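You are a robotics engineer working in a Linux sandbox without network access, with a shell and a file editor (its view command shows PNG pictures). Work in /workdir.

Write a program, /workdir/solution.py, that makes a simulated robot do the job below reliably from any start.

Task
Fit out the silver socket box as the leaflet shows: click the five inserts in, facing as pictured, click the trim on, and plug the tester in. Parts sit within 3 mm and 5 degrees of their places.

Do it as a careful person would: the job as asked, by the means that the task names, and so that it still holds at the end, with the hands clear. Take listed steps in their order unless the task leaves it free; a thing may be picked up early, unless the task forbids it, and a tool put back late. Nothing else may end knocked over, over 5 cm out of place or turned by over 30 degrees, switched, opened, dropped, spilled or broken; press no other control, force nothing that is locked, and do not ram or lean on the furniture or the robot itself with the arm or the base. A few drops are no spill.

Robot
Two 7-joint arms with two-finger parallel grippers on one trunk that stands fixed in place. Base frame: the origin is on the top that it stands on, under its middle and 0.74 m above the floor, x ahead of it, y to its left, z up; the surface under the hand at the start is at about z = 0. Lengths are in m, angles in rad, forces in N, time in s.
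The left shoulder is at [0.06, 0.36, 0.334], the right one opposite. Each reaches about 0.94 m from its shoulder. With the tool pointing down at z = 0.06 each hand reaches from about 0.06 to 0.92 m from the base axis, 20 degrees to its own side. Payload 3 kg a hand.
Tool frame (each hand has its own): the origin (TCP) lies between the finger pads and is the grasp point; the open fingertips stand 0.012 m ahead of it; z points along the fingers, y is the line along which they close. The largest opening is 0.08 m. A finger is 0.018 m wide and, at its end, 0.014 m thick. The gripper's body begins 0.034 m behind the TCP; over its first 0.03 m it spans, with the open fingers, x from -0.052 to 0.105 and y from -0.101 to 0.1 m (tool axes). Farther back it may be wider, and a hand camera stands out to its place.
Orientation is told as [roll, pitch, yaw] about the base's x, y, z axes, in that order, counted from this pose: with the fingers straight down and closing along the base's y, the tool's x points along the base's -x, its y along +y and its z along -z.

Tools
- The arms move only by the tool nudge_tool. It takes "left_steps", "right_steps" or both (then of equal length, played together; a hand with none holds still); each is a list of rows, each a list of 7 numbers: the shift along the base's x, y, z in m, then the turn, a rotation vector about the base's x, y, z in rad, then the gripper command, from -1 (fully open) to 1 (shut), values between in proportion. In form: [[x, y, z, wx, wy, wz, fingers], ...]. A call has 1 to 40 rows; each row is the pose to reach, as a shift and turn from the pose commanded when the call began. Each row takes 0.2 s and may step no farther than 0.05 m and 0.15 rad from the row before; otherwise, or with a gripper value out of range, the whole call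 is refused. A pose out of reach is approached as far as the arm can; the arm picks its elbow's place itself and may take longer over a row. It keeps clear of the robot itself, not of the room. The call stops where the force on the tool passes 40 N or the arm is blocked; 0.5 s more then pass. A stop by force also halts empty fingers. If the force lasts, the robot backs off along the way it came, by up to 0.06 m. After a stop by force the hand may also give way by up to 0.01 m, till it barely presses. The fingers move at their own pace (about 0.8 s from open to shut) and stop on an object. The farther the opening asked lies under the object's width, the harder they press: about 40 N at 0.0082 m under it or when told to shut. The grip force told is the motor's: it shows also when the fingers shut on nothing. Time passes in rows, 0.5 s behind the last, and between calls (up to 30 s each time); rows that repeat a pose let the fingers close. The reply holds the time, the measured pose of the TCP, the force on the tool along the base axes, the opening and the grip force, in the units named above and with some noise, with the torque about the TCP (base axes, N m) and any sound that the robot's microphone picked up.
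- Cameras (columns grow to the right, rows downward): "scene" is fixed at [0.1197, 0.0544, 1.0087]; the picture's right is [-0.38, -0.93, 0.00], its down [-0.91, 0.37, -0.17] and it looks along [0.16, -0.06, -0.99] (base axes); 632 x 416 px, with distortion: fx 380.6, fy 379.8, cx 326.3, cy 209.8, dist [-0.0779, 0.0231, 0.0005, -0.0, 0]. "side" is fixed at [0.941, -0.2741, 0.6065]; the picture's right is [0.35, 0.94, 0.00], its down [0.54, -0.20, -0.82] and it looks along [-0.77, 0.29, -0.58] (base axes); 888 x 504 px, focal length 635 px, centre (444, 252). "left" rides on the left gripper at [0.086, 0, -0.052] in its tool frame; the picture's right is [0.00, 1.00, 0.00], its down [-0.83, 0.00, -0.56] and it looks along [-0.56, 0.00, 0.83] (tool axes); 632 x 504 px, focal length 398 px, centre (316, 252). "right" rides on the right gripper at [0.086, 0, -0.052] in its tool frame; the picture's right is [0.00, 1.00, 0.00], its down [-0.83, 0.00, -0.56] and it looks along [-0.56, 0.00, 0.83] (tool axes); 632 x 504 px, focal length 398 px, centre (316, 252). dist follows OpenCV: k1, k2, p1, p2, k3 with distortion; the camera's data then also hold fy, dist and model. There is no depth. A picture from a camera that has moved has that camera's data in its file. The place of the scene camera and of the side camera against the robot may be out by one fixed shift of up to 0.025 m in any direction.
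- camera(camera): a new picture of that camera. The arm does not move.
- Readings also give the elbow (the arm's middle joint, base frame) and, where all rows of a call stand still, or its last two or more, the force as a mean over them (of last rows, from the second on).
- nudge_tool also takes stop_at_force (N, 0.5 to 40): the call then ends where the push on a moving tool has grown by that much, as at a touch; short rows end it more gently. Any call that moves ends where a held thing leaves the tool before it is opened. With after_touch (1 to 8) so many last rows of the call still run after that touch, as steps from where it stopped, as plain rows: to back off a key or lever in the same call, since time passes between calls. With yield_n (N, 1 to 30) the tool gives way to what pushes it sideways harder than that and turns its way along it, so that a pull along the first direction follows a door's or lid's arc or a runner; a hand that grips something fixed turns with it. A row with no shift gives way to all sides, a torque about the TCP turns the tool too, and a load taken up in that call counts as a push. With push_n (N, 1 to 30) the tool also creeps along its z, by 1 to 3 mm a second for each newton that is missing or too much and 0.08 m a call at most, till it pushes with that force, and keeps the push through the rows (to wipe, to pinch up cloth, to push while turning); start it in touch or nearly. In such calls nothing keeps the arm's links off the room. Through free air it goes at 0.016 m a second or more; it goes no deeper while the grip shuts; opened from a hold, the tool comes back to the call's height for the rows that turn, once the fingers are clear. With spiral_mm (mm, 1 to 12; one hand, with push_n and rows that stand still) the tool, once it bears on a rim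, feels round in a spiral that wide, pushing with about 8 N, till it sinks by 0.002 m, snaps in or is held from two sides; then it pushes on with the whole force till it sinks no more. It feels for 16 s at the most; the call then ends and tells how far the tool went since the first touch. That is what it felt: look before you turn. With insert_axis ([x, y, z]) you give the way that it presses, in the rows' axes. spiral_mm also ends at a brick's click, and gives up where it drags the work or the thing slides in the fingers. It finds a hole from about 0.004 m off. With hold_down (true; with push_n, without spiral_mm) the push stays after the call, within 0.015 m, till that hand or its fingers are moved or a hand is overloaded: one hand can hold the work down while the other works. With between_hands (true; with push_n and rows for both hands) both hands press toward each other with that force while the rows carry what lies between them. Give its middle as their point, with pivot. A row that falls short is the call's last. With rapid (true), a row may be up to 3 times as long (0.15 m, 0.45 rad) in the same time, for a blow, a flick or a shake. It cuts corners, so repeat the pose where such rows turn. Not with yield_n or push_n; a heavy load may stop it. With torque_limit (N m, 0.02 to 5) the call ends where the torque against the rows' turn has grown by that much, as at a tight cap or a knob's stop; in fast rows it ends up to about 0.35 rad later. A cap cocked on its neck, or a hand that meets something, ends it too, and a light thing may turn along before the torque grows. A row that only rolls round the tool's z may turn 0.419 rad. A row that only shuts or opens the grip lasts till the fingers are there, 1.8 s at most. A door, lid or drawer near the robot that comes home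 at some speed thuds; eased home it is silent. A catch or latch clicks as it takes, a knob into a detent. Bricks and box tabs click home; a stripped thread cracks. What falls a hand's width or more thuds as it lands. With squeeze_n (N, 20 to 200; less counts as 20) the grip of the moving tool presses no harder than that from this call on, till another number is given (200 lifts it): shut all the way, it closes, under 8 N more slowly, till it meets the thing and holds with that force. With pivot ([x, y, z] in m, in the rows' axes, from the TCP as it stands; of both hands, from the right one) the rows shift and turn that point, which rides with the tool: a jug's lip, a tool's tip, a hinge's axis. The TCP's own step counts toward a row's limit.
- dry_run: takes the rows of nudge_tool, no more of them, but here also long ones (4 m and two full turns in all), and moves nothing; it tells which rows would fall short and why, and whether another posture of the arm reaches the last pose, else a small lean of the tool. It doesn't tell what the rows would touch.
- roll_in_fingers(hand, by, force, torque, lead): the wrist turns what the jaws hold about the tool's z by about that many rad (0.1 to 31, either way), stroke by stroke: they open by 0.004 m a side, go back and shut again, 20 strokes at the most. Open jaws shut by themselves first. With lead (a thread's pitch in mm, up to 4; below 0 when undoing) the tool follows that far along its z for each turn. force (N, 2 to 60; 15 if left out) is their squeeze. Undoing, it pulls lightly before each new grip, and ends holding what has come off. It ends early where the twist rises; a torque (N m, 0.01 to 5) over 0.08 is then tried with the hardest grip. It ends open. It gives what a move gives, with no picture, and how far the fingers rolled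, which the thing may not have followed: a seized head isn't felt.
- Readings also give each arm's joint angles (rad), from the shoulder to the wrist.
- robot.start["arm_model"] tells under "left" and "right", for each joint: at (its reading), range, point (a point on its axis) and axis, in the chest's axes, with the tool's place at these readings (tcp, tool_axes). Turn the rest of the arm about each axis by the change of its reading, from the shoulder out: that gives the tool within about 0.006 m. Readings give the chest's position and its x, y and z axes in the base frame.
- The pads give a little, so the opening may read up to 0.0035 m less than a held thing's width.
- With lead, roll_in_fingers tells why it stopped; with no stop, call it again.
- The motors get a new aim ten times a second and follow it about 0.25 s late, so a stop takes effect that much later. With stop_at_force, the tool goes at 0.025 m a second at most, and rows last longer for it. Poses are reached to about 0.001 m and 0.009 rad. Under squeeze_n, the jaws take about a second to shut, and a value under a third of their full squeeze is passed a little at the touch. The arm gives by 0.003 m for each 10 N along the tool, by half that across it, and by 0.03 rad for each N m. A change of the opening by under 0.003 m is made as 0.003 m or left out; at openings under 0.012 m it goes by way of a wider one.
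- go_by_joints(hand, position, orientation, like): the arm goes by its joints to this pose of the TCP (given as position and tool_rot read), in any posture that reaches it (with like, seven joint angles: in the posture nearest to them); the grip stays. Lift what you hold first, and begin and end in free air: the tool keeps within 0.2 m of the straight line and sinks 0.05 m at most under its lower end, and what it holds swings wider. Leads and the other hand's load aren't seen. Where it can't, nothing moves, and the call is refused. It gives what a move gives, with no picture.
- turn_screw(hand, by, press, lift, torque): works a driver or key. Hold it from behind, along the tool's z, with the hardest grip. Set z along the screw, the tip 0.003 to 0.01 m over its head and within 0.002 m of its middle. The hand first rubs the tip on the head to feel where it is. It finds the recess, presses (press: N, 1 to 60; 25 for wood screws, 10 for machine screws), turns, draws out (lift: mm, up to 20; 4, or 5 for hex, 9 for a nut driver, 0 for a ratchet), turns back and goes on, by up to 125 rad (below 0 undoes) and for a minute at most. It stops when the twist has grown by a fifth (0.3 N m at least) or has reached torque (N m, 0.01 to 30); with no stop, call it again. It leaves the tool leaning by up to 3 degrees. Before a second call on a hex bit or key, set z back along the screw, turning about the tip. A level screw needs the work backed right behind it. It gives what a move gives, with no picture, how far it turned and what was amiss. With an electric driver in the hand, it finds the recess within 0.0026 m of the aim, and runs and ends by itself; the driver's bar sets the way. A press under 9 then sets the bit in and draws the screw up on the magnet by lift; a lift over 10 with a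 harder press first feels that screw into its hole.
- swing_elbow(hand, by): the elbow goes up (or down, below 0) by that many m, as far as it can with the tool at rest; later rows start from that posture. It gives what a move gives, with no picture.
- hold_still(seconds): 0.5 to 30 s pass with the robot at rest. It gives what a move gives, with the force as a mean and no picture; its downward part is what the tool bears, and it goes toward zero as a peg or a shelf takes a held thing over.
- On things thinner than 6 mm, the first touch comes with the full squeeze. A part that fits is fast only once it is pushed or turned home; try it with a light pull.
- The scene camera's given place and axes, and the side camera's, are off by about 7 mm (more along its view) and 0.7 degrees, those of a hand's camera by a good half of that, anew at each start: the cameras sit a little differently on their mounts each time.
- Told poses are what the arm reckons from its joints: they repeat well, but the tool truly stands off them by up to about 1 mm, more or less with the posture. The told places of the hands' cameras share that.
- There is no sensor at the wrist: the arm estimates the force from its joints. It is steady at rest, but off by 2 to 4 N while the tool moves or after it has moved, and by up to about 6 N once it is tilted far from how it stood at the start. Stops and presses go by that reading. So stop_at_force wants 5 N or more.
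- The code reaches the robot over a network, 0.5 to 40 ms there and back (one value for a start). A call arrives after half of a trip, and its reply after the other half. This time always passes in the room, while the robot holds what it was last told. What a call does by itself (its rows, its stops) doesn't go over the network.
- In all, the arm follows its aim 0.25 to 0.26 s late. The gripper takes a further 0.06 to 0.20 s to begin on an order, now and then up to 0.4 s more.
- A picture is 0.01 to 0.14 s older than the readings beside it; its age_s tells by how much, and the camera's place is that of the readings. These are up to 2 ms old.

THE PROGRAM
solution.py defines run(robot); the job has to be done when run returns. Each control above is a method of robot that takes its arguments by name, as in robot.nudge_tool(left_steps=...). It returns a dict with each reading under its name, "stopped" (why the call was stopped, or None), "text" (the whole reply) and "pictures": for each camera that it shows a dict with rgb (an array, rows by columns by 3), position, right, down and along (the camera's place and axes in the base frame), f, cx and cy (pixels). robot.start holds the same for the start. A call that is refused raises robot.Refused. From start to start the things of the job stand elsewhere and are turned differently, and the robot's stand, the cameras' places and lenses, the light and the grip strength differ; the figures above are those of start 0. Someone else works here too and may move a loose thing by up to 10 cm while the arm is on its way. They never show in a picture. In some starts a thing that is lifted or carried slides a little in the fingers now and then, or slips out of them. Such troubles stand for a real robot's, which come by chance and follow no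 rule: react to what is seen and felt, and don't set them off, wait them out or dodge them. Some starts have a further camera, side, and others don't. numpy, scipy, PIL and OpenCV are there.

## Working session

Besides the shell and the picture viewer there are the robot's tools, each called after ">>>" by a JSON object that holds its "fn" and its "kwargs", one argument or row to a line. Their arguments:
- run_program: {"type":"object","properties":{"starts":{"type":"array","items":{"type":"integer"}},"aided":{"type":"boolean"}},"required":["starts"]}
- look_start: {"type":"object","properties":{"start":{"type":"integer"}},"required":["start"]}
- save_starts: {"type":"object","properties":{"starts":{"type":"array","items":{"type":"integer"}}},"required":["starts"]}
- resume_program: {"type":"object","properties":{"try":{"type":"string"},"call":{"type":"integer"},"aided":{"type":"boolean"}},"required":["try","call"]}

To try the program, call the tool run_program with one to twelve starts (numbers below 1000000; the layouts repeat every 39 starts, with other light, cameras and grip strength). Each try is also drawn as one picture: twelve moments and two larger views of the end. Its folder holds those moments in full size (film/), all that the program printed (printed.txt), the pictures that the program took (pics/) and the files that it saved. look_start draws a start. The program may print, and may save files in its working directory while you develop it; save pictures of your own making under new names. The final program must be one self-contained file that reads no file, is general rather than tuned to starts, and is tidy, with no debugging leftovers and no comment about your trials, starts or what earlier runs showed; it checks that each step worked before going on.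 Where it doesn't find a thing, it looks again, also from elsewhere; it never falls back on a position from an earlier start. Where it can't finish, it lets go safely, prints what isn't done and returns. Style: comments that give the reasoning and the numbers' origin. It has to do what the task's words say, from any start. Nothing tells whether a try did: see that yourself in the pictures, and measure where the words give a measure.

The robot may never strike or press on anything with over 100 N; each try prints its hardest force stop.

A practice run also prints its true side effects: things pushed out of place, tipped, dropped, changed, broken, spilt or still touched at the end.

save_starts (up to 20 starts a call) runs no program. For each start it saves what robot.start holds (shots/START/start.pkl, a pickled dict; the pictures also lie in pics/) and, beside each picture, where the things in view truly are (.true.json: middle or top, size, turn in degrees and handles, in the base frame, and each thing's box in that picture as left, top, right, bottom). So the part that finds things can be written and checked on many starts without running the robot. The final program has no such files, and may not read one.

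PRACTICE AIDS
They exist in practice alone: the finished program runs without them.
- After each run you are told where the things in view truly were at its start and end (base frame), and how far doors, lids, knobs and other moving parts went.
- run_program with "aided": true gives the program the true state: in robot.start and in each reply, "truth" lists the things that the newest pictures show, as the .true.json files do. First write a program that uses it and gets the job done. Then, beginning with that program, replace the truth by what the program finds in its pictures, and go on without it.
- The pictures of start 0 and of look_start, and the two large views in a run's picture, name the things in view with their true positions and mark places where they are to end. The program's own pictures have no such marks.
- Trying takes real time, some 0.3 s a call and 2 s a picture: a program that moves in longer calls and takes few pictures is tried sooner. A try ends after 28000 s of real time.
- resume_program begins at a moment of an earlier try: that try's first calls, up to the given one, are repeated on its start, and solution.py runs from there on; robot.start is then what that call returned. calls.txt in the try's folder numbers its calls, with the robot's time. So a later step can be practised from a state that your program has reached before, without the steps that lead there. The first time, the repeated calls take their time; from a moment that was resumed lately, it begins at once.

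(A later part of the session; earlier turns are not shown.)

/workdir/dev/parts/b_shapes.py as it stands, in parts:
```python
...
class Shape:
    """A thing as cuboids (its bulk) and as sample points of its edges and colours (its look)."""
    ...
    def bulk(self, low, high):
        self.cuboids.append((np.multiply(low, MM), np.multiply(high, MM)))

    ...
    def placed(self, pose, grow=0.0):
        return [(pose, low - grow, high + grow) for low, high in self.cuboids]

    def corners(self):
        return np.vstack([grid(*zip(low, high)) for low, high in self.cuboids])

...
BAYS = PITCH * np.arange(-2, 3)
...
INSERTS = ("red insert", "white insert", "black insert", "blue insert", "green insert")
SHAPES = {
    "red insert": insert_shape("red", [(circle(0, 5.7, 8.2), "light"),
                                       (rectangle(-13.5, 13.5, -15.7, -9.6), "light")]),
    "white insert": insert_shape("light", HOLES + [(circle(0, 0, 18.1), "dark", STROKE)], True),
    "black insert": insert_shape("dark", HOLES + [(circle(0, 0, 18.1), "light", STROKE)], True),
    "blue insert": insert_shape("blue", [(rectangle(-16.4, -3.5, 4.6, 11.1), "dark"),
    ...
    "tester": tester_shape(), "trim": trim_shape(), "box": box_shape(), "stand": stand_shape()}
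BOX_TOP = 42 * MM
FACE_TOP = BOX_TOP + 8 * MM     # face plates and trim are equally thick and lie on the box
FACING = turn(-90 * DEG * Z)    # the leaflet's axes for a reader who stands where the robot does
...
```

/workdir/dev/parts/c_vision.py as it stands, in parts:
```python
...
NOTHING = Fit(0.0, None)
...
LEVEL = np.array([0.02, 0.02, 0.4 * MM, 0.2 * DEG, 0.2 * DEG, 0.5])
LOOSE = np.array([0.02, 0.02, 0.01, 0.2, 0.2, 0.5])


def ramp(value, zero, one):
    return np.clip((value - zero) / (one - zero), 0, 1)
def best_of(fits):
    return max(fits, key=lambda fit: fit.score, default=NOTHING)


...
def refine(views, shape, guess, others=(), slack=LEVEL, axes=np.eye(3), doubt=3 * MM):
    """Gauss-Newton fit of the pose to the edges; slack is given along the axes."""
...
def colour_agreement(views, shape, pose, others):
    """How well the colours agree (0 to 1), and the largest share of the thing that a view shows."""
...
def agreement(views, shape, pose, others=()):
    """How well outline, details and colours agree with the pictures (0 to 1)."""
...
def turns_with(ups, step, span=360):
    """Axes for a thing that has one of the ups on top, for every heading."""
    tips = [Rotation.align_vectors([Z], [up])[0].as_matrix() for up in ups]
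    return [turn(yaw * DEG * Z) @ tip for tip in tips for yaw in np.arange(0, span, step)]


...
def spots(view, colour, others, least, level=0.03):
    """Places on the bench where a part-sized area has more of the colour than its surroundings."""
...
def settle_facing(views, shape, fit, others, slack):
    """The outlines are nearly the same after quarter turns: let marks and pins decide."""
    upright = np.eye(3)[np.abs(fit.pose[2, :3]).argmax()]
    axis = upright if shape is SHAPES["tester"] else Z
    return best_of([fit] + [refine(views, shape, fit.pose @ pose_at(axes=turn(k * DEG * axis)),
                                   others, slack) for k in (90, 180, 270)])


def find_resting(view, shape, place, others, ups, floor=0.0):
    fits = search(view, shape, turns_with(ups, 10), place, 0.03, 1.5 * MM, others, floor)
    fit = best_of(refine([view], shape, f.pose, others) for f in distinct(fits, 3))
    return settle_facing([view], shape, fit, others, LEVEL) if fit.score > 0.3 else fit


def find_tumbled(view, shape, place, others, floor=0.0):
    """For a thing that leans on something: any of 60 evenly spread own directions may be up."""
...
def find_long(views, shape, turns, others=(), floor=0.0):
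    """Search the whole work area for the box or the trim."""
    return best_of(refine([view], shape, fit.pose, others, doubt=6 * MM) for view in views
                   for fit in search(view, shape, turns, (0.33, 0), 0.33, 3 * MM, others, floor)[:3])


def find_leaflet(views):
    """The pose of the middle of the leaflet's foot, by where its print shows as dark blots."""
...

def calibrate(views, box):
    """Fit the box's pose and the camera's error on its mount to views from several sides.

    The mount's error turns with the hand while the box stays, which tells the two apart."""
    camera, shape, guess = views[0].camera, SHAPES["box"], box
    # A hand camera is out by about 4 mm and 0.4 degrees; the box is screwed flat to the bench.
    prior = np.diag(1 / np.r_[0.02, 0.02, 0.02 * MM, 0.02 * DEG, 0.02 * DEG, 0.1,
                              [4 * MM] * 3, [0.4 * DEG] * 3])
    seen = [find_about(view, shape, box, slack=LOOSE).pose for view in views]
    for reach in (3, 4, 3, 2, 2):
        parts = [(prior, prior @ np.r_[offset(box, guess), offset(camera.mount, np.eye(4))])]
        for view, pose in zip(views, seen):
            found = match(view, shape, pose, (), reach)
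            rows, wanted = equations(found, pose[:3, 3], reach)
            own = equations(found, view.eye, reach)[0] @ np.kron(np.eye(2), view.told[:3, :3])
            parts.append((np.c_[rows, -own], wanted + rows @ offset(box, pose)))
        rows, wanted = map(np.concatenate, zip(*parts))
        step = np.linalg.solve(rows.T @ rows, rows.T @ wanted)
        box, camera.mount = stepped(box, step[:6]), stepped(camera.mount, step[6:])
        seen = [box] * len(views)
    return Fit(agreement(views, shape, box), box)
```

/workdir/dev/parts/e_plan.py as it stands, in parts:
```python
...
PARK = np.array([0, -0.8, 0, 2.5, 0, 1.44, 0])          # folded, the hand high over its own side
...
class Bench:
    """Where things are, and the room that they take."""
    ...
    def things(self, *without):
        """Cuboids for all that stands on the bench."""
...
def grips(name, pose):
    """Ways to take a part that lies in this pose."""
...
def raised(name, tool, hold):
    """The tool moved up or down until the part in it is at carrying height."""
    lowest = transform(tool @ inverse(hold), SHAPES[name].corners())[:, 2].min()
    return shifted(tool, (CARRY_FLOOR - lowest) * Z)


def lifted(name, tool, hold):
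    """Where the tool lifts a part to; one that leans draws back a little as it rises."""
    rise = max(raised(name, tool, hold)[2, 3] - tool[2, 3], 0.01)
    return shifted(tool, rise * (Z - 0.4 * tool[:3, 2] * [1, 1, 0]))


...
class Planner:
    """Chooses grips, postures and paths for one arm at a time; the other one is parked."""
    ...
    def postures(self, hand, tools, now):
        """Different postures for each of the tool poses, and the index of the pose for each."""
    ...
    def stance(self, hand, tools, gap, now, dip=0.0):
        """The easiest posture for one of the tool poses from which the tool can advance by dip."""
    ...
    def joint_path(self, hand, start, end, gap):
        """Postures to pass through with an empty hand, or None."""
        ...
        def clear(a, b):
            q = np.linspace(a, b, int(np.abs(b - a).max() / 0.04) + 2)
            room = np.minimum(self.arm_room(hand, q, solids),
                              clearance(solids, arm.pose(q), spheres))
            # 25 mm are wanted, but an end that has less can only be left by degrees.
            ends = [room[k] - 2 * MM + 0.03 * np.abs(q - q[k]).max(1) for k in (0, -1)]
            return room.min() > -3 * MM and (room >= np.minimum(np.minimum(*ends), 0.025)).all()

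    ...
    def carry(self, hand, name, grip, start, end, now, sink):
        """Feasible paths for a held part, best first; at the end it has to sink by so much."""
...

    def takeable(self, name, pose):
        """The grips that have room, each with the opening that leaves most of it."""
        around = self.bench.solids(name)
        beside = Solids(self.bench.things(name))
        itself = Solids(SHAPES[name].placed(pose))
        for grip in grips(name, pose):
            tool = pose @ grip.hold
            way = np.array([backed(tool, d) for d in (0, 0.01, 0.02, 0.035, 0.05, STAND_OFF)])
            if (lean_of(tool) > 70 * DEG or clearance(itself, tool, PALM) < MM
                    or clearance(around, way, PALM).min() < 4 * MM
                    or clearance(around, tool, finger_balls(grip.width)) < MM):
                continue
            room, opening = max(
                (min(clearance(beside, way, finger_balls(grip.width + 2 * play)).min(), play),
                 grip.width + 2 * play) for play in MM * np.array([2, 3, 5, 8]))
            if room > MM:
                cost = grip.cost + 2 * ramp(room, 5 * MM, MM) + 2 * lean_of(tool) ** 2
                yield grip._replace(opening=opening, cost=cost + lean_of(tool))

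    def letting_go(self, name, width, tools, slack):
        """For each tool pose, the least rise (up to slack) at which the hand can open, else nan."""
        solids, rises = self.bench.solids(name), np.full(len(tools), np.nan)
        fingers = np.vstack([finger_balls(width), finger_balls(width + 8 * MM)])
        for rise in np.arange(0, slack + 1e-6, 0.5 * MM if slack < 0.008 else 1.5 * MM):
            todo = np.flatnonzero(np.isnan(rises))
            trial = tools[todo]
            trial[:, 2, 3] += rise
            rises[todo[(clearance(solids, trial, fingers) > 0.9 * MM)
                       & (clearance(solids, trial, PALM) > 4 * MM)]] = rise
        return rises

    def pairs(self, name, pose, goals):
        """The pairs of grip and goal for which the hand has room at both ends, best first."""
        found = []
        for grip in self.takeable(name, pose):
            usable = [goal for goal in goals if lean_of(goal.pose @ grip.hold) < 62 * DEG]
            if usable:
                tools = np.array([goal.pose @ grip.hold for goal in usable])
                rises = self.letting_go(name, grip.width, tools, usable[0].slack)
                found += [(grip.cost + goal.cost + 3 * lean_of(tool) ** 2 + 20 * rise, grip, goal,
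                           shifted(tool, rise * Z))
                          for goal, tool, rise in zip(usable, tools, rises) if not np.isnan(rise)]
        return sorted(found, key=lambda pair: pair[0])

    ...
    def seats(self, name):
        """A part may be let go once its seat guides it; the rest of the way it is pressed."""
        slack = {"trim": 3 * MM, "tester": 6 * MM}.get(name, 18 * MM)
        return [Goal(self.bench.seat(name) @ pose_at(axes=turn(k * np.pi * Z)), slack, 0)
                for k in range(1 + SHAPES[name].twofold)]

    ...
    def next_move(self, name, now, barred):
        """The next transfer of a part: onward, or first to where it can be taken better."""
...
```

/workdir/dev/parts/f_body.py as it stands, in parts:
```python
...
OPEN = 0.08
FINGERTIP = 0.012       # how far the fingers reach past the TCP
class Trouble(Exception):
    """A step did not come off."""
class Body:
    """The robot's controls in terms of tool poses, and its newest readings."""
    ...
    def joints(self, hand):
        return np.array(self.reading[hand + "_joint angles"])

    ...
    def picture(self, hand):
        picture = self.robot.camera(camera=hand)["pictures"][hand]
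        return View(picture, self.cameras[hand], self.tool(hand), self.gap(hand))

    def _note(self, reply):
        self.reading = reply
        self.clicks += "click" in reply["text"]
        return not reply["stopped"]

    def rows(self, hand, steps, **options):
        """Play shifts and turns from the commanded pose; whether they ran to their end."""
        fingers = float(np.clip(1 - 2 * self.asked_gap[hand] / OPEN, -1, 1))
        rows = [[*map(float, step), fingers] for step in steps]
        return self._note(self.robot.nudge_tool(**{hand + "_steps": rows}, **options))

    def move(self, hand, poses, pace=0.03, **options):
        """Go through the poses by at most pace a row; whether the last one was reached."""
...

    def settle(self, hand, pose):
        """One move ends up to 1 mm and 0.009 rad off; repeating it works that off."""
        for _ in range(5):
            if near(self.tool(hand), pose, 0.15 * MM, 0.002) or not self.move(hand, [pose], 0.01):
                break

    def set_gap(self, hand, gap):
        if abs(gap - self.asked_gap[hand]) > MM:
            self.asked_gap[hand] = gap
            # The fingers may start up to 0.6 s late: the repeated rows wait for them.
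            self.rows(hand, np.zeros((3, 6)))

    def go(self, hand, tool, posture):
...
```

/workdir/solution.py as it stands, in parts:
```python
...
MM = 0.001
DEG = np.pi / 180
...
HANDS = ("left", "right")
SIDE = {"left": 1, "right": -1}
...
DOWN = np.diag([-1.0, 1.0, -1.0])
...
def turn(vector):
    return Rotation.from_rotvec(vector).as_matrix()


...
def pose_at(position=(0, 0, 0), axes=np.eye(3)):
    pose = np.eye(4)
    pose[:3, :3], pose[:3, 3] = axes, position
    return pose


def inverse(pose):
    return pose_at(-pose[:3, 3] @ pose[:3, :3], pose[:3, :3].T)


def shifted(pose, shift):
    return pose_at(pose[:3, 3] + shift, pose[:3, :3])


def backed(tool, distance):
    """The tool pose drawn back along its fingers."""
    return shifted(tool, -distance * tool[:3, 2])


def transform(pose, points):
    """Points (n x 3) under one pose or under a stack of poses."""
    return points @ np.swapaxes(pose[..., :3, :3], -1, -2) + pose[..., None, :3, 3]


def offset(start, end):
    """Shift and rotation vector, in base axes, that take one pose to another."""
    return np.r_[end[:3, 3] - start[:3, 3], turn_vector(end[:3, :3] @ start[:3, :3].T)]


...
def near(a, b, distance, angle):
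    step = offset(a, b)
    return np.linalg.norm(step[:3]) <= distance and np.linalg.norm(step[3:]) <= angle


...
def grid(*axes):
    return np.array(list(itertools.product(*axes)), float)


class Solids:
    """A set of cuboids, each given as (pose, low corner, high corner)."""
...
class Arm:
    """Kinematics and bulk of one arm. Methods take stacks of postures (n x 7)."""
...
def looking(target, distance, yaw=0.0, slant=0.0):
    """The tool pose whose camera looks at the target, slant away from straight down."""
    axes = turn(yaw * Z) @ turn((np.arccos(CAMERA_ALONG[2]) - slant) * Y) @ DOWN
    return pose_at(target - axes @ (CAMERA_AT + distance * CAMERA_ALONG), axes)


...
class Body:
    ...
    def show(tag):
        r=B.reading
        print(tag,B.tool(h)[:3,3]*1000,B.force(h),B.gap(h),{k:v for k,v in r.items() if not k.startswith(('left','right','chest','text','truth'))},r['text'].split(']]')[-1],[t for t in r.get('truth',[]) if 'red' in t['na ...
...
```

```bash
cd /workdir/dev
python - <<'EOF'
p='parts/f_body.py';s=open(p).read()
s=s.replace('''        self.clicks += "click" in reply["text"]
''','''        self.clicks += any(sound in str(reply.get("heard")) for sound in ("snap", "click"))
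''')
a=s.index("    def settle");b=s.index("    def set_gap")
s=s[:a]+'''    def settle(self, hand, pose, points):
        """Go to the pose until points that ride on the tool are over their places.

        One move ends up to 1 mm and 0.009 rad off. The joints stick and then jump, so each
        correction takes only half of what is left."""
        self.move(hand, [pose], 0.01)
        for _ in range(8):
            miss = transform(pose, points) - transform(self.tool(hand), points)
            if self.reading["stopped"] or np.linalg.norm(miss[:, :2], axis=1).max() < 0.3 * MM:
                break
            self.rows(hand, [offset(self.tool(hand), pose) / 2])

'''+s[b:]
open(p,'w').write(s)

p='parts/e_plan.py';s=open(p).read()
a=s.index("    def takeable");b=s.index("    def letting_go")
s=s[:a]+'''    def takeable(self, name, pose, candidates):
        """Those of the grips that have room, each with the opening that leaves most of it."""
        around = self.bench.solids(name)
        beside = Solids(self.bench.things(name))
        itself = Solids(SHAPES[name].placed(pose))
        for grip in candidates:
'''+s[a:b].split("for grip in grips(name, pose):\n")[1]+s[b:]
s=s.replace("for grip in self.takeable(name, pose):","for grip in self.takeable(name, pose, grips(name, pose)):")
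open(p,'w').write(s)
EOF
cat > parts/g_job.py <<'EOF'
# --------------------------------------------------------------------------------------- job

PARTS = (*INSERTS, "trim", "tester")    # in the leaflet's order
SURE = 0.55             # agreement from which on a fit is believed; clutter stays under 0.45


class Scout:
    """Moves the empty hands about and keeps the bench's map true to what they see."""

    def __init__(self, robot):
        self.body = Body(robot)
        chest = pose_at(robot.start["chest position"], np.array(robot.start["chest axes"]).T)
        self.arms = {hand: Arm(robot.start["arm_model"][hand], chest) for hand in HANDS}
        self.bench = Bench([arm.shoulder for arm in self.arms.values()])
        self.planner = Planner(self.arms, self.bench)
        self.fitted = []
        self.lost = {}          # things that are not where they were, and where that was

    def fold(self):
        """Leave the start: straight up to 0.15 m over the leaflet's top, then to the sides."""
        for hand in HANDS:
            tool = self.body.tool(hand)
            self.body.move(hand, [shifted(tool, max(0.42 - tool[2, 3], 0) * Z)])
        for hand in HANDS * 2:
            if not self.parked(hand):
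                self.body.go(hand, self.arms[hand].pose(PARK), PARK)

    def parked(self, hand):
        return np.abs(self.body.joints(hand) - PARK).max() < 0.15

    def park(self, hand):
        if not self.parked(hand):
            self._follow(hand, PARK)

    def travel(self, hand, posture):
        self.park(HANDS[hand == "left"])
        self._follow(hand, posture)

    def _follow(self, hand, posture):
        body = self.body
        path = self.planner.joint_path(hand, body.joints(hand), posture, body.gap(hand))
        if path is None:
            raise Trouble(f"the {hand} arm has no clear way")
        for start, end in zip([body.joints(hand), *path], path):
            # Short legs leave the robot no choice of another way between the postures.
            legs = int(np.abs(end - start)[:6].max() / 1.2) + 1
            for q in np.linspace(start, end, legs + 1)[1:]:
                if not body.go(hand, self.arms[hand].pose(q), q):
                    raise Trouble(f"the {hand} arm was held up")

    def stand_at(self, tools, hands=HANDS, dip=0.0):
        """Bring one of the hands, for choice one that is already out, to one of the tool poses."""
        for hand in sorted(hands, key=lambda h: (self.parked(h), -SIDE[h] * tools[0][1, 3])):
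            posture = self.planner.stance(hand, tools, OPEN, self.body.joints(hand), dip)
            if posture is not None:
                self.travel(hand, posture)
                return hand
        raise Trouble("no arm can stand there")

    def look_at(self, target, distance, yaws, slants, hands=HANDS):
        hand = self.stand_at([looking(target, distance, yaw * DEG, slant * DEG)
                              for yaw in yaws for slant in slants], hands)
        self.body.set_gap(hand, OPEN)
        return self.body.picture(hand)

    def tour(self, places, distance):
        """Pictures of each place from two sides, as far as the arms get there."""
        for place, yaws in itertools.product(places, ((0, 30, -30), (90, -90, 130, -130))):
            try:
                yield self.look_at(np.r_[place[:2], 0.02], distance, yaws, (0, 15))
            except Trouble:
                continue

    def wider_tour(self):
        return self.tour(grid((0.2, 0.42), (0, 0.2, 0.4, -0.2, -0.4)), 0.42)

    def survey(self):
        """Find everything from above, and true the hand cameras on the empty box."""
        bench, views = self.bench, []
        for hand, side in SIDE.items():
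            for target, distance, slant in (((0.28, 0.22 * side, 0), 0.5, 0),
                                            ((0.5, 0.1 * side, 0), 0.55, 22)):
                views.append(self.look_at(np.array(target), distance, [0], [slant], [hand]))
        bench.leaflet = find_leaflet(views[1::2]).pose
        turns = [turn(yaw * DEG * Z) @ FACING for yaw in range(-30, 31, 2)]
        for batch in itertools.chain([views], ([view] for view in self.wider_tour())):
            box = find_long(batch, SHAPES["box"], turns, bench.things())
            if box.score > SURE:
                break
        else:
            raise Trouble("the socket box is nowhere to be seen")
        bench.poses["box"] = box.pose
        for hand in reversed(HANDS):
            self.true_camera(hand)
        for name in ("trim", "stand", "tester", *sorted(INSERTS, key=lambda n: "black" in n)):
            fit = best_of(find(name, view, bench.things(), False) for view in views)
            if fit.score > SURE:
                bench.poses[name] = fit.pose
            else:
                self.lost[name] = None if fit.score < 0.3 else fit.pose[:3, 3]
        self.seek_lost()
        if "trim" in bench.poses:
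            bench.rest = shifted(bench.poses["trim"], -bench.poses["trim"][2, 3] * Z)

    def true_camera(self, hand):
        views, box = [], self.bench.poses["box"]
        for yaws in ((90, 75, 60), (0, 15, -15), (-90, -75, -60)):
            try:
                views.append(self.look_at(box[:3, 3], 0.19, yaws, (30,), [hand]))
            except Trouble:
                continue
        fit = calibrate(views, box) if len(views) > 1 else NOTHING
        if fit.score < SURE:
            raise Trouble(f"the {hand} camera could not be trued on the box")
        self.bench.poses["box"] = fit.pose

    def lose(self, name, place):
        self.bench.poses.pop(name, None)
        self.lost[name] = place

    def seek_lost(self):
        """Look for each lost thing about where it was, then all over the bench."""
        for name, place in list(self.lost.items()):
            nearby = () if place is None else self.tour([place], 0.3)
            for view in itertools.chain(nearby, self.wider_tour()):
                fit = find(name, view, self.bench.things(), True)
                if fit.score > SURE:
                    self.bench.poses[name] = fit.pose
                    break
            del self.lost[name]

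    def glance(self, hand):
        """Check the loose things that the hand sees well against the map."""
        view, bench = self.body.picture(hand), self.bench
        for name, pose in list(bench.poses.items()):
            shape, others = SHAPES[name], bench.things(name)
            if (name in ("box", *self.fitted) or np.linalg.norm(pose[:3, 3] - view.eye) > 0.32
                    or colour_agreement([view], shape, pose, others)[1] < 0.5):
                continue
            fit = refit(view, shape, pose, others)
            if fit.score < SURE:
                fit = best_of([fit, find(name, view, others, False)])
            if fit.score > SURE:
                bench.poses[name] = fit.pose
            elif fit.score < 0.35:
                self.lose(name, pose[:3, 3])
        return view


class Fitter(Scout):
    """Takes the parts to their seats and presses them home."""

    def fit(self, name):
        """Bring one part home, starting afresh from what is seen whenever a step fails."""
        barred, clicks = [], self.body.clicks
        for _ in range(14):
            try:
                if name not in self.bench.poses:
                    self.lost.setdefault(name, None)
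                self.seek_lost()
                if name not in self.bench.poses:
                    break
                if not self.entered(name):
                    self.transfer(name, barred)
                    continue
                self.press(name, clicks)
                self.fitted.append(name)
                return
            except Trouble as trouble:
                print(f"{name}: {trouble}")
        raise Trouble(f"the {name} could not be fitted")

    def entered(self, name, height=None):
        """Whether the part stands in its seat the right way round, at most that much proud."""
        pose = self.bench.poses[name]
        for goal in self.planner.seats(name):
            step = offset(goal.pose, pose)
            if (np.hypot(*step[:2]) < 3 * MM and np.linalg.norm(step[3:]) < 5 * DEG
                    and step[2] < (height or DEPTH[name] - 1.5 * MM)):
                return True
        return False

    def approach(self, name, barred):
        """Plan a move, stand off the part and make sure that the plan still holds."""
        bench, pose = self.bench, self.bench.poses[name]
        plan = self.planner.next_move(name, {h: self.body.joints(h) for h in HANDS}, barred)
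        if plan is None:
            barred.clear()
            self.lose(name, pose[:3, 3])
            raise Trouble("no way to take it")
        barred.append((plan.hand, pose @ plan.grip.hold))
        self.travel(plan.hand, plan.posture)
        barred.pop()
        self.body.set_gap(plan.hand, OPEN)
        view = self.glance(plan.hand)
        if name in bench.poses and agreement([view], SHAPES[name], bench.poses[name],
                                             bench.things(name)) < SURE:
            self.lose(name, pose[:3, 3])
        if self.lost or not near(pose, bench.poses[name], 6 * MM, 6 * DEG):
            raise Trouble("things do not lie as they did")
        grip = next(self.planner.takeable(name, bench.poses[name], [plan.grip]), None)
        if grip is None:
            raise Trouble("the fingers have less room than it seemed")
        return plan._replace(grip=grip)

    def transfer(self, name, barred):
        """One move of a part in one grip. If it fails on the way, the part goes back."""
        body, plan = self.body, self.approach(name, barred)
        hand, take = plan.hand, self.bench.poses[name] @ plan.grip.hold
        trail = []
        try:
            grip = self.grasp(name, plan)
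            trail.append(body.tool(hand))
            self.haul(hand, grip, [lifted(name, trail[0], grip.hold)], trail)
            grip = self.in_hand(name, hand, grip)[0]
            over = raised(name, plan.goal.pose @ grip.hold, grip.hold)
            path = next(self.planner.carry(hand, name, grip, body.tool(hand), over, body.joints(hand),
                                           over[2, 3] - self.release_pose(name, grip, plan.goal)[2, 3]),
                        None)
            if path is None:
                raise Trouble("no way to carry it")
            self.haul(hand, grip, path, trail)
            grip = self.set_down(name, hand, grip, plan.goal)
            self.bench.poses[name] = body.tool(hand) @ inverse(grip.hold)
        except Trouble:
            if self.holds(hand, plan.grip) or not trail:
                barred.append((hand, take))
                body.move(hand, trail[:0:-1], 0.02)
                body.move(hand, trail[:1], 0.003, stop_at_force=8)
            self.lose(name, body.tool(hand)[:3, 3])
            raise
        finally:
            self.let_go(hand, plan.grip)

    def holds(self, hand, grip):
        """The pads give by up to 3.5 mm."""
        return self.body.asked_gap[hand] == 0 and -4 * MM < self.body.gap(hand) - grip.width < 2 * MM

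    def grasp(self, name, plan):
        body, hand, grip = self.body, plan.hand, plan.grip
        take = self.bench.poses[name] @ grip.hold
        body.set_gap(hand, grip.opening)
        if not (body.move(hand, [backed(take, 0.04)], 0.005, stop_at_force=10)
                and body.move(hand, [take], 0.003, stop_at_force=8)
                and near(body.tool(hand), take, 2.5 * MM, 2 * DEG)):
            raise Trouble("the fingers did not get round it")
        body.set_gap(hand, 0)
        return self.in_hand(name, hand, grip)[0]

    def in_hand(self, name, hand, grip):
        """The grip as a new picture shows it, since parts slide in the fingers; and the picture."""
        if not self.holds(hand, grip):
            raise Trouble("it is not in the fingers")
        view, tool = self.body.picture(hand), self.body.tool(hand)
        fit = find_held(view, SHAPES[name], tool, grip.hold)
        if fit.score < 0.4:
            raise Trouble("it cannot be made out in the fingers")
        return grip._replace(hold=inverse(fit.pose) @ tool), view

    def haul(self, hand, grip, path, trail):
        """Carry along the path, and add to the trail as much of it as was gone."""
        arrived = self.body.move(hand, path, 0.02)
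        tool = self.body.tool(hand)
        trail += list(path[:np.argmin([np.linalg.norm(offset(tool, pose)) for pose in path]) + 1])
        if not self.holds(hand, grip):
            raise Trouble("it left the fingers")
        if not arrived or not near(tool, path[-1], 4 * MM, 3 * DEG):
            raise Trouble("the arm did not get there")

    def release_pose(self, name, grip, goal):
        tool = goal.pose @ grip.hold
        rise = self.planner.letting_go(name, grip.width, tool[None], goal.slack)[0]
        if np.isnan(rise):
            raise Trouble("held like this it cannot be let go")
        return shifted(tool, rise * Z)

    def aimed(self, name, goal, view, part):
        """The seat as it shows in the same picture as the held part, so that errors cancel."""
        bench = self.bench
        mark = {"trim": "faces", "tester": "white insert"}.get(name, "box")
        guess = bench.poses["white insert" if name == "tester" else "box"]
        around = bench.things(name, "box", *(() if name in INSERTS else PARTS))
        seen = refine([view], SHAPES[mark], guess, around + SHAPES[name].placed(part, MM), FIXED).pose
        return goal._replace(pose=seen @ inverse(guess) @ goal.pose)

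    def set_down(self, name, hand, grip, goal):
        """Lower the held part to where it can be let go. Gives the grip as last seen."""
        body = self.body
        if not goal.slack:
            grip = self.in_hand(name, hand, grip)[0]
            release = self.release_pose(name, grip, goal)
            body.move(hand, [shifted(release, 0.03 * Z)], 0.005, stop_at_force=8)
            body.move(hand, [release], 0.002, stop_at_force=6)
            if not self.holds(hand, grip) or not near(body.tool(hand), release, 4 * MM, 3 * DEG):
                raise Trouble("it could not be set down")
            return grip
        # Seats have about 0.5 mm of play. If the part does not enter, the aim is varied by that.
        for aside in 0.7 * MM * np.array([0 * X, 0 * X, X, -X, Y, -Y]):
            for _ in range(2):
                grip, view = self.in_hand(name, hand, grip)
                seat = self.aimed(name, goal, view, body.tool(hand) @ inverse(grip.hold))
                mouth = shifted(seat.pose @ grip.hold, aside + DEPTH[name] * Z)
                body.settle(hand, shifted(mouth, 3 * MM * Z),
                            transform(inverse(grip.hold), LEADING[name]))
            release = shifted(self.release_pose(name, grip, seat), aside)
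            body.move(hand, [shifted(body.tool(hand), (release - body.tool(hand))[2, 3] * Z)],
                      1.5 * MM, stop_at_force=10)
            if not self.holds(hand, grip):
                raise Trouble("it left the fingers")
            if body.tool(hand)[2, 3] < mouth[2, 3] - 3.5 * MM:
                return grip
            body.move(hand, [shifted(mouth, 8 * MM * Z)], 0.005)
        raise Trouble("it does not enter its seat")

    def let_go(self, hand, grip):
        body = self.body
        if body.asked_gap[hand] == 0:
            body.set_gap(hand, min(max(body.gap(hand), grip.width) + 8 * MM, OPEN))
        body.move(hand, [backed(body.tool(hand), 0.06)], 0.015)

    def press(self, name, clicks):
        """Press a part home with the fingertips, and see that it is."""
        body, seat = self.body, self.bench.seat(name)
        gap, yaws, places = PRESSES[name]
        top = SHAPES[name].corners()[:, 2].max() + FINGERTIP
        for x in places:
            if body.clicks > clicks:
                break
            at = transform(seat, np.array([[x, 0, top]]))[0]
            hand = self.stand_at([pose_at(at + 0.05 * Z, turn(yaw * DEG * Z) @ seat[:3, :3] @ DOWN)
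                                  for yaw in yaws], dip=0.05)
            body.set_gap(hand, gap)
            home = pose_at(at, body.tool(hand)[:3, :3])
            if body.move(hand, [shifted(home, 4 * MM * Z)], 0.003, stop_at_force=8) or True:
                # The arm gives by 3 mm for 10 N: aiming 10 mm too low presses with about 30 N.
                body.move(hand, [shifted(home, -10 * MM * Z)], MM, stop_at_force=32)
            body.move(hand, [shifted(home, 0.05 * Z)], 0.015)
        view = self.look_at(seat[:3, 3], 0.26 if name == "trim" else 0.17, range(0, 360, 45), (30,))
        fit = refine([view], SHAPES[name], seat, self.bench.things(name), LOOSE)
        self.bench.poses[name] = fit.pose
        if fit.score < 0.4 or not self.entered(name, 2 * MM):
            self.lose(name, seat[:3, 3])
            raise Trouble("it is not home")
        self.bench.poses[name] = seat


def run(robot):
    fitter = Fitter(robot)
    try:
        fitter.fold()
        fitter.survey()
        for name in PARTS:
            fitter.fit(name)
    except Trouble as trouble:
        print(f"Stopped: {trouble}.")
    for hand in HANDS:
        try:
            fitter.park(hand)
        except Trouble as trouble:
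            print(f"Not parked: {trouble}.")
    missing = [name for name in PARTS if name not in fitter.fitted]
    print("Not fitted: " + ", ".join(missing) if missing else "All parts are fitted.")
EOF
python - <<'EOF'
p='parts/c_vision.py';s=open(p).read()
s=s.replace('''LOOSE = np.array([0.02, 0.02, 0.01, 0.2, 0.2, 0.5])
''','''LOOSE = np.array([0.02, 0.02, 0.01, 0.2, 0.2, 0.5])
FIXED = np.array([MM, MM, 0.5 * MM, 0.002, 0.002, 0.004])
PINCHED = np.array([5 * MM, MM, 5 * MM, 0.01, 0.2, 0.02])      # along the tool's axes
''')
s=s.replace('''def calibrate(''','''def refit(view, shape, pose, others):
    """Fit a thing anew where it was; it is taken to lie level unless it clearly leans."""
    fit = refine([view], shape, pose, others, LOOSE)
    if shape is not SHAPES["trim"] and shape is not SHAPES["stand"]:
        turned = settle_facing([view], shape, fit, others, LOOSE)
        fit = turned if turned.score > fit.score + 0.03 else fit
    up = fit.pose[:3, :3] @ np.round(fit.pose[2, :3])
    if abs(up[2] - 1) > 1 - np.cos(3 * DEG):
        return fit
    level = pose_at(fit.pose[:3, 3], turn(np.cross(up, Z)) @ fit.pose[:3, :3])
    flat = refine([view], shape, level, others, np.r_[LOOSE[:3], LEVEL[3:]])
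    return flat if flat.score > fit.score - 0.05 else fit


def find_held(view, shape, tool, hold):
    """Fit a part between the pads, where it can slide along them and swing about their axis."""
    def fit_after(x, z, swing):
        guess = tool @ pose_at((x, 0, z), turn(swing * Y)) @ inverse(hold)
        return refine([view], shape, guess, (), PINCHED, tool[:3, :3])

    fit = fit_after(0, 0, 0)
    if fit.score < 0.65:
        slides = 5 * MM * np.arange(-1, 2)
        fit = best_of(fit_after(*slide) for slide in grid(slides, slides + 3 * MM, (-0.2, 0, 0.2)))
    return best_of([fit, refine([view], shape, fit.pose, (), PINCHED, tool[:3, :3], MM)])


def find(name, view, others, thorough):
    """Search a picture for a loose thing lying as usual or, if thorough, in any way."""
    shape, solids = SHAPES[name], Solids(others)

    def best_free(fits):
        return best_of(fit for fit in fits if fit.pose is not None and solids.distance(
            transform(fit.pose, shape.patches["point"])).mean() > 2 * MM)

    if name == "trim":
        floors = (12 * MM, 0, 0.03, FACE_TOP) if thorough else (12 * MM,)
        fits = [find_long([view], shape, turns_with([Z], 2, 180), others, z) for z in floors]
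        return best_free(refit(view, shape, fit.pose, others) for fit in fits if fit.score)
    places = [place for _, place in spots(view, shape.colour, others, 0.35)]
    fit = best_free(find_resting(view, shape, place, others, shape.ups[:1]) for place in places)
    if fit.score > 0.7 or not thorough or name == "stand":
        return fit
    places = [place for colour, least in ((shape.colour, 0.08), ("dark", 0.35))
              for _, place in spots(view, colour, others, least)]
    return best_free([fit] + [find_tumbled(view, shape, place, others) for place in places])


def calibrate(''')
open(p,'w').write(s)
p='parts/b_shapes.py';s=open(p).read()
s=s.replace('''BOX_TOP = 42 * MM
''','''

def faces_shape():
    """The five fitted face plates as one thing, in the box's axes."""
    shape = Shape("light")
    for name, x in zip(INSERTS, BAYS):
        shape.bulk((x - 22.5, -22.5, 0), (x + 22.5, 22.5, 8))
        for key in ("edges", "patches"):
            samples = getattr(SHAPES[name], key).copy()
            samples["point"] += np.multiply((x, 0, -11), MM)
            setattr(shape, key, np.append(getattr(shape, key), samples[samples["point"][:, 2] > 0]))
    return shape


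SHAPES["faces"] = faces_shape()
# How far each part goes into or onto its seat, and its points that have to find the way in.
DEPTH = {**dict.fromkeys(INSERTS, 30 * MM), "trim": 8 * MM, "tester": 20 * MM}
LEADING = {**dict.fromkeys(INSERTS, MM * grid((-20, 20), (-20, 20), [-19])),
           "trim": MM * grid((-104, 104), [0], [-4]), "tester": MM * grid((-9.5, 9.5), [0], [-37.5])}
# How each part is pressed: the fingers' gap, the hand's possible turns, the places along it. The
# fingers straddle the breaker's button, and stand on the trim's two long rails.
PRESSES = {**dict.fromkeys(INSERTS, (0.02, (0, 90, 180, 270), (0, 0))),
           "red insert": (0.032, (0, 90, 180, 270), (0, 0)),
           "trim": (0.049, (0, 180), (0, 0.09, -0.09, 0)),
           "tester": (0.013, (0, 90, 180, 270), (0, 0))}
BOX_TOP = 42 * MM
''')
open(p,'w').write(s)
EOF
cat > debug.py <<'EOF'


# ---- DEBUG ONLY
import time as _time, traceback as _tb, pickle as _pk
np.set_printoptions(precision=1,suppress=True,linewidth=220)
_LOG=open('log.txt','w');_S={'n':0,'truth':{}}
def _log(*a): print(*a,file=_LOG,flush=True)
def _p(T): return None if T is None else np.r_[T[:3,3]*1000,Rotation.from_matrix(T[:3,:3]).as_euler('xyz')/DEG]
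def _o(a,b): return offset(a,b)*np.repeat([1000,1/DEG],3)
class _Spy:
    def __init__(s,r): s.r=r;s.start=r.start;s.Refused=r.Refused
    def __getattr__(s,k):
        def f(**kw):
            try: r=getattr(s.r,k)(**kw)
            except s.r.Refused as e: _log('   REFUSED',k,e);raise
            _S['n']+=1
            h=kw.get('hand') or kw.get('camera') or ('left' if 'left_steps' in kw else 'right')
            if k in('camera','dry_run'): _log('  #%d'%_S['n'],k,h)
            else: _log('  #%d t%.0f'%(_S['n'],r['t']),k[:5],h[0],np.array(r[h+'_position'])*1000,np.array(r[h+'_tool_rot'])/DEG,'F',np.array(r[h+'_wrist_force']),'gap %.1f'%(r[h+'_finger_gap']*1000),r['stopped'] or '',('HEARD '+r['heard']) if 'heard' in r else '', ('dq %.2f'%np.abs(np.array(kw['like'])-r[h+'_joint angles']).max()) if 'like' in kw else '')
            for t in r.get('truth',[]):
                old=_S['truth'].get(t['name']);new=(*t['centre'],t['yaw'],t['tilt'])
                if old!=new: _log('       true',t['name'],new)
                _S['truth'][t['name']]=new
            return r
        return f
def _wrap(owner,name,show):
    old=getattr(owner,name) if owner else globals()[name]
    def f(*a,**k):
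        t=_time.process_time();r=old(*a,**k);_log(name,show(r,*a),'(%.1fs)'%(_time.process_time()-t));return r
    setattr(owner,name,f) if owner else globals().__setitem__(name,f)
_nm=lambda sh:[k for k,v in SHAPES.items() if v is sh][0]
_wrap(None,'find',lambda r,n,v,o,th,*a:f'{n} {th} {r.score:.2f} {_p(r.pose)}')
_wrap(None,'refit',lambda r,v,sh,p,o:f'{_nm(sh)} {r.score:.2f} {_p(r.pose)} d{_o(p,r.pose)}')
_wrap(None,'find_held',lambda r,v,sh,t,h:f'{_nm(sh)} {r.score:.2f} d{_o(inverse(h),inverse(t)@r.pose)}')
_wrap(None,'find_leaflet',lambda r,v:f'{r.score:.2f} {_p(r.pose)}')
_wrap(None,'calibrate',lambda r,v,b:f'{len(v)} {r.score:.2f} {_p(r.pose)} mount {_p(v[0].camera.mount)}')
_wrap(Planner,'next_move',lambda r,s,n,*a:f'{n} '+('NONE' if r is None else f'{r.hand} take {_p(s.bench.poses[getattr(r,"name",n)]@r.grip.hold)} goal {_p(r.goal.pose)} slack {r.goal.slack} open {r.grip.opening:.3f}'))
_wrap(Fitter,'aimed',lambda r,s,n,g,*a:f'{_o(g.pose,r.pose)}')
_pic=Body.picture
def _picture(s,h):
    v=_pic(s,h);_S.setdefault('views',[]).append((_S['n'],h,s.tool(h),s.gap(h),v.camera.mount,v.camera.grey,dict(_S['f'].bench.poses),_S['f'].bench.leaflet,_S['f'].bench.rest,list(_S['f'].fitted),{k:s.joints(k) for k in HANDS}));return v
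Body.picture=_picture
_init=Fitter.__init__
def _i(s,r): _init(s,r);_S['f']=s
Fitter.__init__=_i
_ti=Trouble.__init__
def _t(s,*a): _ti(s,*a);_log('TROUBLE',*a)
Trouble.__init__=_t
_fit=Fitter.fit
def _f(s,n): _log('=====',n);return _fit(s,n)
Fitter.fit=_f
_run=run
def run(robot):
    try: _run(_Spy(robot))
    except Exception: _log(_tb.format_exc());raise
    finally: _pk.dump(_S.get('views'),open('views.pkl','wb'))
EOF
cat > build.sh <<'EOF'
#!/bin/sh
cd /workdir/dev
if [ "$1" = final ]; then cat parts/*.py > ../solution.py; else cat parts/*.py debug.py $1 > ../solution.py; fi
python -m py_compile ../solution.py && wc -l ../solution.py; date
EOF
chmod +x build.sh; ./build.sh
```

```text
1774 ../solution.py
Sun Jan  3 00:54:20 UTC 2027
```

>>> {"fn": "run_program", "kwargs": {
  "starts": [1],
  "aided": true
}}

```text
start 1: the program ran to its end; ended at 213 s after 141 calls; force stops 2, the hardest at 113 N; side effects: none; picture: runs/010_start1/film.png
truly, at the start (base frame, m): red breaker insert middle [0.217, 0.018, 0.019], turned -131.0 degrees; white socket insert middle [0.494, 0.037, 0.019], turned 27.0 degrees; black socket insert middle [0.131, -0.037, 0.019], turned 167.0 degrees; blue charger insert middle [0.397, 0.332, 0.019], turned 81.0 degrees; green network insert middle [0.216, 0.254, 0.019], turned -141.0 degrees; black trim frame middle [0.398, 0.101, 0.016], turned -98.0 degrees; yellow socket tester middle [0.421, -0.231, 0.018], turned 12.0 degrees; socket box leaflet middle [0.654, 0.149, 0.133], turned -89.0 degrees; trim rest middle [0.398, 0.101, 0.006], turned -98.0 degrees
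truly, at the end (base frame, m): red breaker insert middle [0.3, 0.179, 0.031], turned -90.0 degrees; white socket insert middle [0.3, 0.127, 0.031], turned 90.0 degrees; black socket insert middle [0.3, 0.075, 0.031], turned 90.0 degrees; blue charger insert middle [0.397, 0.332, 0.019], turned 81.0 degrees; green network insert middle [0.216, 0.254, 0.019], turned -141.0 degrees; black trim frame middle [0.398, 0.101, 0.016], turned -98.0 degrees; yellow socket tester middle [0.421, -0.231, 0.018], turned 12.0 degrees; trim rest middle [0.398, 0.101, 0.006], turned -98.0 degrees; tester stand middle [0.245, -0.145, 0.013], turned -90.0 degrees; socket box leaflet middle [0.654, 0.149, 0.133], turned -89.0 degrees
black insert: the left arm has no clear way
black insert: the left arm has no clear way
black insert: the left arm has no clear way
black insert: the left arm has no clear way
black insert: the left arm has no clear way
black insert: the left arm has no clear way
black insert: the left arm has no clear way
black insert: the left arm has no clear way
black insert: the left arm has no clear way
black insert: the left arm has no clear way
black insert: the left arm has no clear way
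black insert: the left arm has no clear way
black insert: the left arm has no clear way
Stopped: the black insert could not be fitted.
Not parked: the left arm has no clear way.
Not fitted: black insert, blue insert, green insert, trim, tester
```

```bash
cd /workdir && cut -c1-230 runs/010_start1/log.txt | grep -v ' true ' | awk '/===== white/{exit} {print}' | grep -v 'go_by.*dq 0.0' ; grep -n -B6 -A6 'stopped.*force\|blocked' runs/010_start1/log.txt | grep -v ' true ' | cut -c1-330 | tail -42
```

```text
  #1 t1 nudge l [457.5 248.1 419.9] [ 0.  -0.1  0. ] F [ 0.8 -0.1  0.4] gap 80.1   
  #2 t2 nudge r [ 586.  -264.6  419.9] [ 0.   0.  -0.1] F [-1.3 -0.1 -0.7] gap 80.1   
  #6 camera left
  #8 camera left
  #11 camera right
  #13 camera right
find_leaflet 0.28 [556.  152.    0.    0.    0.  -88.9] (0.9s)
  #15 camera right
  #17 camera right
  #20 camera right
calibrate 3 0.89 [300.   74.2  42.2  -0.   -0.  -90.3] mount [  1.9   0.2 -10.3  -0.1   0.4   0.2] (0.9s)
  #24 camera left
  #26 camera left
  #28 camera left
calibrate 3 0.90 [300.3  74.6  42.2  -0.   -0.  -89.9] mount [-2.2 -0.2  3.7 -0.1 -0.1  0. ] (0.9s)
refit trim 0.92 [397.2 101.4  14.4   0.    0.   81.8] d[ 0.3 -0.3 -1.3 -0.1 -0.  -0. ] (0.0s)
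find trim False 0.92 [397.2 101.4  14.4   0.    0.   81.8] (1.4s)
refit trim 0.94 [397.4 101.2  14.6   0.    0.   81.9] d[ 0.2  0.  -1.2  0.  -0.  -0. ] (0.0s)
find trim False 0.94 [397.4 101.2  14.6   0.    0.   81.9] (1.4s)
refit trim 0.96 [399.2 101.   14.6  -0.   -0.1  81.4] d[ 0.3  0.8 -1.4  0.1 -0.  -0. ] (0.0s)
find trim False 0.96 [399.2 101.   14.6  -0.   -0.1  81.4] (1.2s)
refit trim 0.96 [398.6 102.5  15.8  -0.   -0.1  81.4] d[ 0.   0.1 -0.2  0.  -0.   0. ] (0.0s)
find trim False 0.96 [398.6 102.5  15.8  -0.   -0.1  81.4] (1.3s)
find stand False 0.87 [ 244.  -145.8   12.5    0.     0.    90. ] (0.6s)
find stand False 0.84 [ 244.5 -146.4   12.3   -0.     0.   -90. ] (0.6s)
find stand False 0.88 [ 243.6 -144.8   12.4   -0.1    0.   -90.2] (0.6s)
find stand False 0.90 [ 243.7 -143.7   12.3   -0.1   -0.   -90.2] (0.6s)
find tester False 0.00 None (0.0s)
find tester False 0.79 [ 423.3 -240.9   17.9   90.    -0.    13. ] (0.2s)
find tester False 0.77 [ 421.1 -242.4   18.    90.    -0.    10.7] (0.2s)
find tester False 0.76 [ 421.1 -240.    18.    90.    -0.    11.6] (0.3s)
find red insert False 0.92 [ 215.7   17.7   19.    -0.1    0.  -131.4] (0.3s)
find red insert False 0.89 [ 215.8   17.1   19.    -0.     0.1 -130.8] (0.2s)
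find red insert False 0.92 [ 216.9   18.9   18.9   -0.    -0.  -131.5] (0.3s)
find red insert False 0.90 [ 216.5   20.2   19.    -0.    -0.  -131.6] (0.3s)
find white insert False 0.16 [434.6  33.2  19.    0.   -0.  171.6] (0.6s)
find white insert False 0.86 [ 493.2   37.3   18.9   -0.    -0.  -152.4] (0.7s)
find white insert False 0.10 [ 399.4 -489.4   19.     0.     0.    -0.2] (0.6s)
find white insert False 0.90 [ 493.7   37.5   19.    -0.     0.  -153.2] (0.7s)
find blue insert False 0.79 [395.5 332.8  19.    0.1   0.   81.3] (0.2s)
find blue insert False 0.74 [395.5 332.5  19.    0.   -0.   80.9] (0.2s)
find blue insert False 0.00 None (0.0s)
find blue insert False 0.00 None (0.0s)
find green insert False 0.92 [ 214.2  254.2   19.     0.1   -0.  -140.5] (0.3s)
find green insert False 0.93 [ 213.7  253.9   19.     0.1    0.  -140. ] (0.3s)
find green insert False 0.00 None (0.0s)
find green insert False 0.00 None (0.0s)
find black insert False 0.77 [130.3 -37.4  19.   -0.    0.  167.4] (0.7s)
find black insert False 0.22 [401.9 195.5  19.    0.    0.  -97.4] (0.7s)
find black insert False 0.78 [130.8 -35.5  19.   -0.    0.  -13.2] (0.8s)
find black insert False 0.28 [246.8  23.5  19.   -0.    0.   87.7] (0.7s)
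===== red insert
next_move red insert right take [ 215.7   17.7   37.   179.9    0.  -131.4] goal [300.  178.6  31.1  -0.   -0.  -89.9] slack 0.018000000000000002 open 0.061 (0.7s)
  #31 camera right
refit red insert 0.89 [ 217.2   17.8   18.7   -0.1   -0.1 -131.8] d[ 1.5  0.1 -0.2 -0.1  0.1 -0.4] (0.1s)
  #32 t60 nudge r [215.6  17.6 111.8] [ 0.1 -0.1 48.7] F [-0.2 -0.9 -0.2] gap 61.0   
  #33 t63 nudge r [217.6  17.4  76.9] [ 0.   0.4 48.2] F [-0.7  0.7 -0.8] gap 61.0   
  #34 t66 nudge r [217.8  18.6  36.7] [ 0.   0.3 48.2] F [-0.3  0.7 -1.1] gap 61.0   
  #35 t68 nudge r [217.6  17.8  36.6] [ 0.3  0.1 48.3] F [-0.9  1.3 -1.5] gap 44.2   
  #36 camera right
find_held red insert 0.65 d[ 0.6 -0.5 -1.  -0.2  3.2  0.3] (0.3s)
  #37 t70 nudge r [217.7  17.9 105. ] [ 0.3  0.1 48.2] F [-0.2  0.  -1.2] gap 44.2   
  #38 camera right
find_held red insert 0.66 d[ 0.1 -0.5  0.1 -0.1  0.2 -0.4] (0.3s)
  #39 t76 nudge r [298.2 177.9 104. ] [-0.6 -3.2 89.8] F [-0.1  0.  -0.8] gap 44.2   
  #40 camera right
find_held red insert 0.80 d[-0.1 -0.1 -0.   0.2 -2.6  0.3] (0.0s)
aimed [ 0.6 -0.3  0.1  0.   0.  -0.2] (0.0s)
  #41 t78 nudge r [299.8 179.2  81.8] [-0.2 -1.1 90.3] F [ 0.5  0.4 -1.3] gap 44.2   
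  #42 t78 nudge r [299.8 179.3  81.7] [-0.2 -0.6 90.3] F [-0.4  0.6 -1.4] gap 44.2   
  #43 t79 nudge r [299.8 179.2  81.7] [-0.2 -0.6 90.3] F [-0.4  0.5 -1.4] gap 44.2   
  #44 t80 nudge r [298.9 179.1  81.3] [-0.2 -0.6 90.3] F [-0.1  1.1  0.4] gap 44.2   
  #45 t81 nudge r [299.4 179.   81.1] [-0.2 -0.6 90.3] F [-0.1  1.  -0.1] gap 44.2   
  #46 t81 nudge r [299.6 178.3  81. ] [-0.2 -0.6 89.8] F [-0.5  1.  -0.6] gap 44.2   
  #47 t82 nudge r [299.5 178.3  80.9] [-0.2 -0.6 89.8] F [-0.4  1.  -0.6] gap 44.2   
  #48 t83 nudge r [299.3 178.7  81.4] [-0.2 -1.1 90.3] F [-0.5  0.9 -1. ] gap 44.2   
  #49 t84 nudge r [299.3 178.7  81.1] [-0.2 -0.6 90.3] F [-1.1  0.8 -0.7] gap 44.2   
  #50 camera right
find_held red insert 0.78 d[-0.3  0.4  0.2  0.1  0.   0. ] (0.0s)
aimed [ 0.4  0.1  0.2  0.   0.  -0.2] (0.0s)
  #51 t84 nudge r [300.7 179.1  81.8] [ 0.2 -0.6 89.8] F [-0.7  0.7 -1.4] gap 44.2   
  #52 t85 nudge r [299.3 179.1  81.7] [ 0.1 -0.6 89.9] F [-0.4  0.5 -0.6] gap 44.2   
  #53 t86 nudge r [299.4 178.   81.7] [ 0.1 -0.6 90.4] F [-0.4  0.4  0. ] gap 44.2   
  #54 t87 nudge r [299.8 178.8  81.5] [ 0.1 -0.6 90.4] F [-0.3  0.5 -0.1] gap 44.2   
  #55 t91 nudge r [300.  178.8  56.3] [ 0.1 -1.  90.3] F [1.2 0.5 0. ] gap 44.2   
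  #56 t92 nudge r [300.  178.8  56.3] [ 0.1 -1.  90.3] F [ 0.9  0.2 -0.3] gap 53.2   
  #57 t94 nudge r [299.9 177.6 116. ] [ 0.1 -1.  90.3] F [-0.1 -0.1 -1.5] gap 53.2   
  #59 t96 nudge r [300.2 178.9 112. ] [ 0.  -0.2 90.3] F [ 0.7 -0.5 -0.2] gap 32.2   
  #60 t100 nudge r [300.1 178.2  66.3] [ 0.  -0.2 90.3] F [-1.3  0.5 -0.9] gap 32.2   
  #61 t103 nudge r [300.2 178.2  61.9] [ 0.   0.  90.4] F [ -4.6 -13.3  25.3] gap 32.2  HEARD snap 
  #62 t104 nudge r [299.6 179.2 102.4] [ 0.  -0.2 90.3] F [-0.5 -0.4 -0.4] gap 32.2   
  #64 t107 nudge r [300.2 175.4 120. ] [ 0.1  4.4 89.9] F [-0.1  0.5 -0.4] gap 79.8   
  #65 camera right
168-  #82 t132 nudge r [299.8 126.9  81.7] [-0.2 -0.6 90.2] F [-1.8  0.  -1.6] gap 44.2   
170-  #83 t132 nudge r [299.8 126.9  81.7] [-0.2 -0.6 90.2] F [-1.8  0.  -1.5] gap 44.2   
171-  #84 t133 nudge r [299.6 126.7  82.7] [-0.2 -0.6 90.2] F [-1.5  0.2 -1.7] gap 44.2   
173:  #85 t135 nudge r [299.7 126.7  77.2] [-0.2 -0.6 90.3] F [ 0.3 -0.1  0. ] gap 44.2 stopped in row 7 (right hand): the force on the tool changed by as much as was asked; the commanded pose now lies on the row's line, as far along as the tool got  
175-  #86 t136 nudge r [299.3 126.7  87.4] [-0.1 -0.6 89.7] F [ 1.   0.4 -1.3] gap 44.2   
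177-  #87 camera right
178-find_held white insert 0.53 d[-0.1  0.1  0.2 -0.1 -0.2  0.1] (0.3s)
179-aimed [ 0.2 -0.2  0.3  0.   0.  -0.2] (0.0s)
--
255-  #135 t202 nudge l [300.7  75.1  56.9] [-0.2 -0.6 90.3] F [0.5 0.3 2.7] gap 53.2   
257-  #136 t203 nudge l [300.4  74.8 117.4] [-0.2 -0.6 90.3] F [0.6 0.1 0.2] gap 53.2   
258-  #137 t204 go_by l [300.3  74.5 112.7] [-0.2 -0.2 90.3] F [-0.2  1.3  1. ] gap 53.2   dq 0.02
259-  #138 t206 nudge l [300.3  74.5 112.6] [-0.2 -0.2 90.3] F [-0.3  1.3  1. ] gap 20.2   
260-  #139 t210 nudge l [300.5  75.   65.9] [-0.2 -0.1 90.3] F [0.7 0.1 1.9] gap 20.2   
261:  #140 t212 nudge l [300.2  75.8  63.6] [-0.2 -0.3 90.2] F [1.3 0.1 1.3] gap 20.2 stopped in row 8 (left hand): the force on the tool passed its limit at 113 N (the readings are from after the stop); the commanded pose is now the measured one HEARD snap 
263:  #141 t213 nudge l [299.7  75.3  63. ] [-0.1 -0.3 90.2] F [ 1.8  0.4 -0.1] gap 20.2 stopped in row 1 (left hand): the force on the tool passed its limit at 70 N (the readings are from after the stop); the commanded pose is now the measured one  
264-TROUBLE the left arm has no clear way
265-TROUBLE the left arm has no clear way
266-TROUBLE the left arm has no clear way
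267-TROUBLE the left arm has no clear way
268-TROUBLE the left arm has no clear way
269-TROUBLE the left arm has no clear way
```

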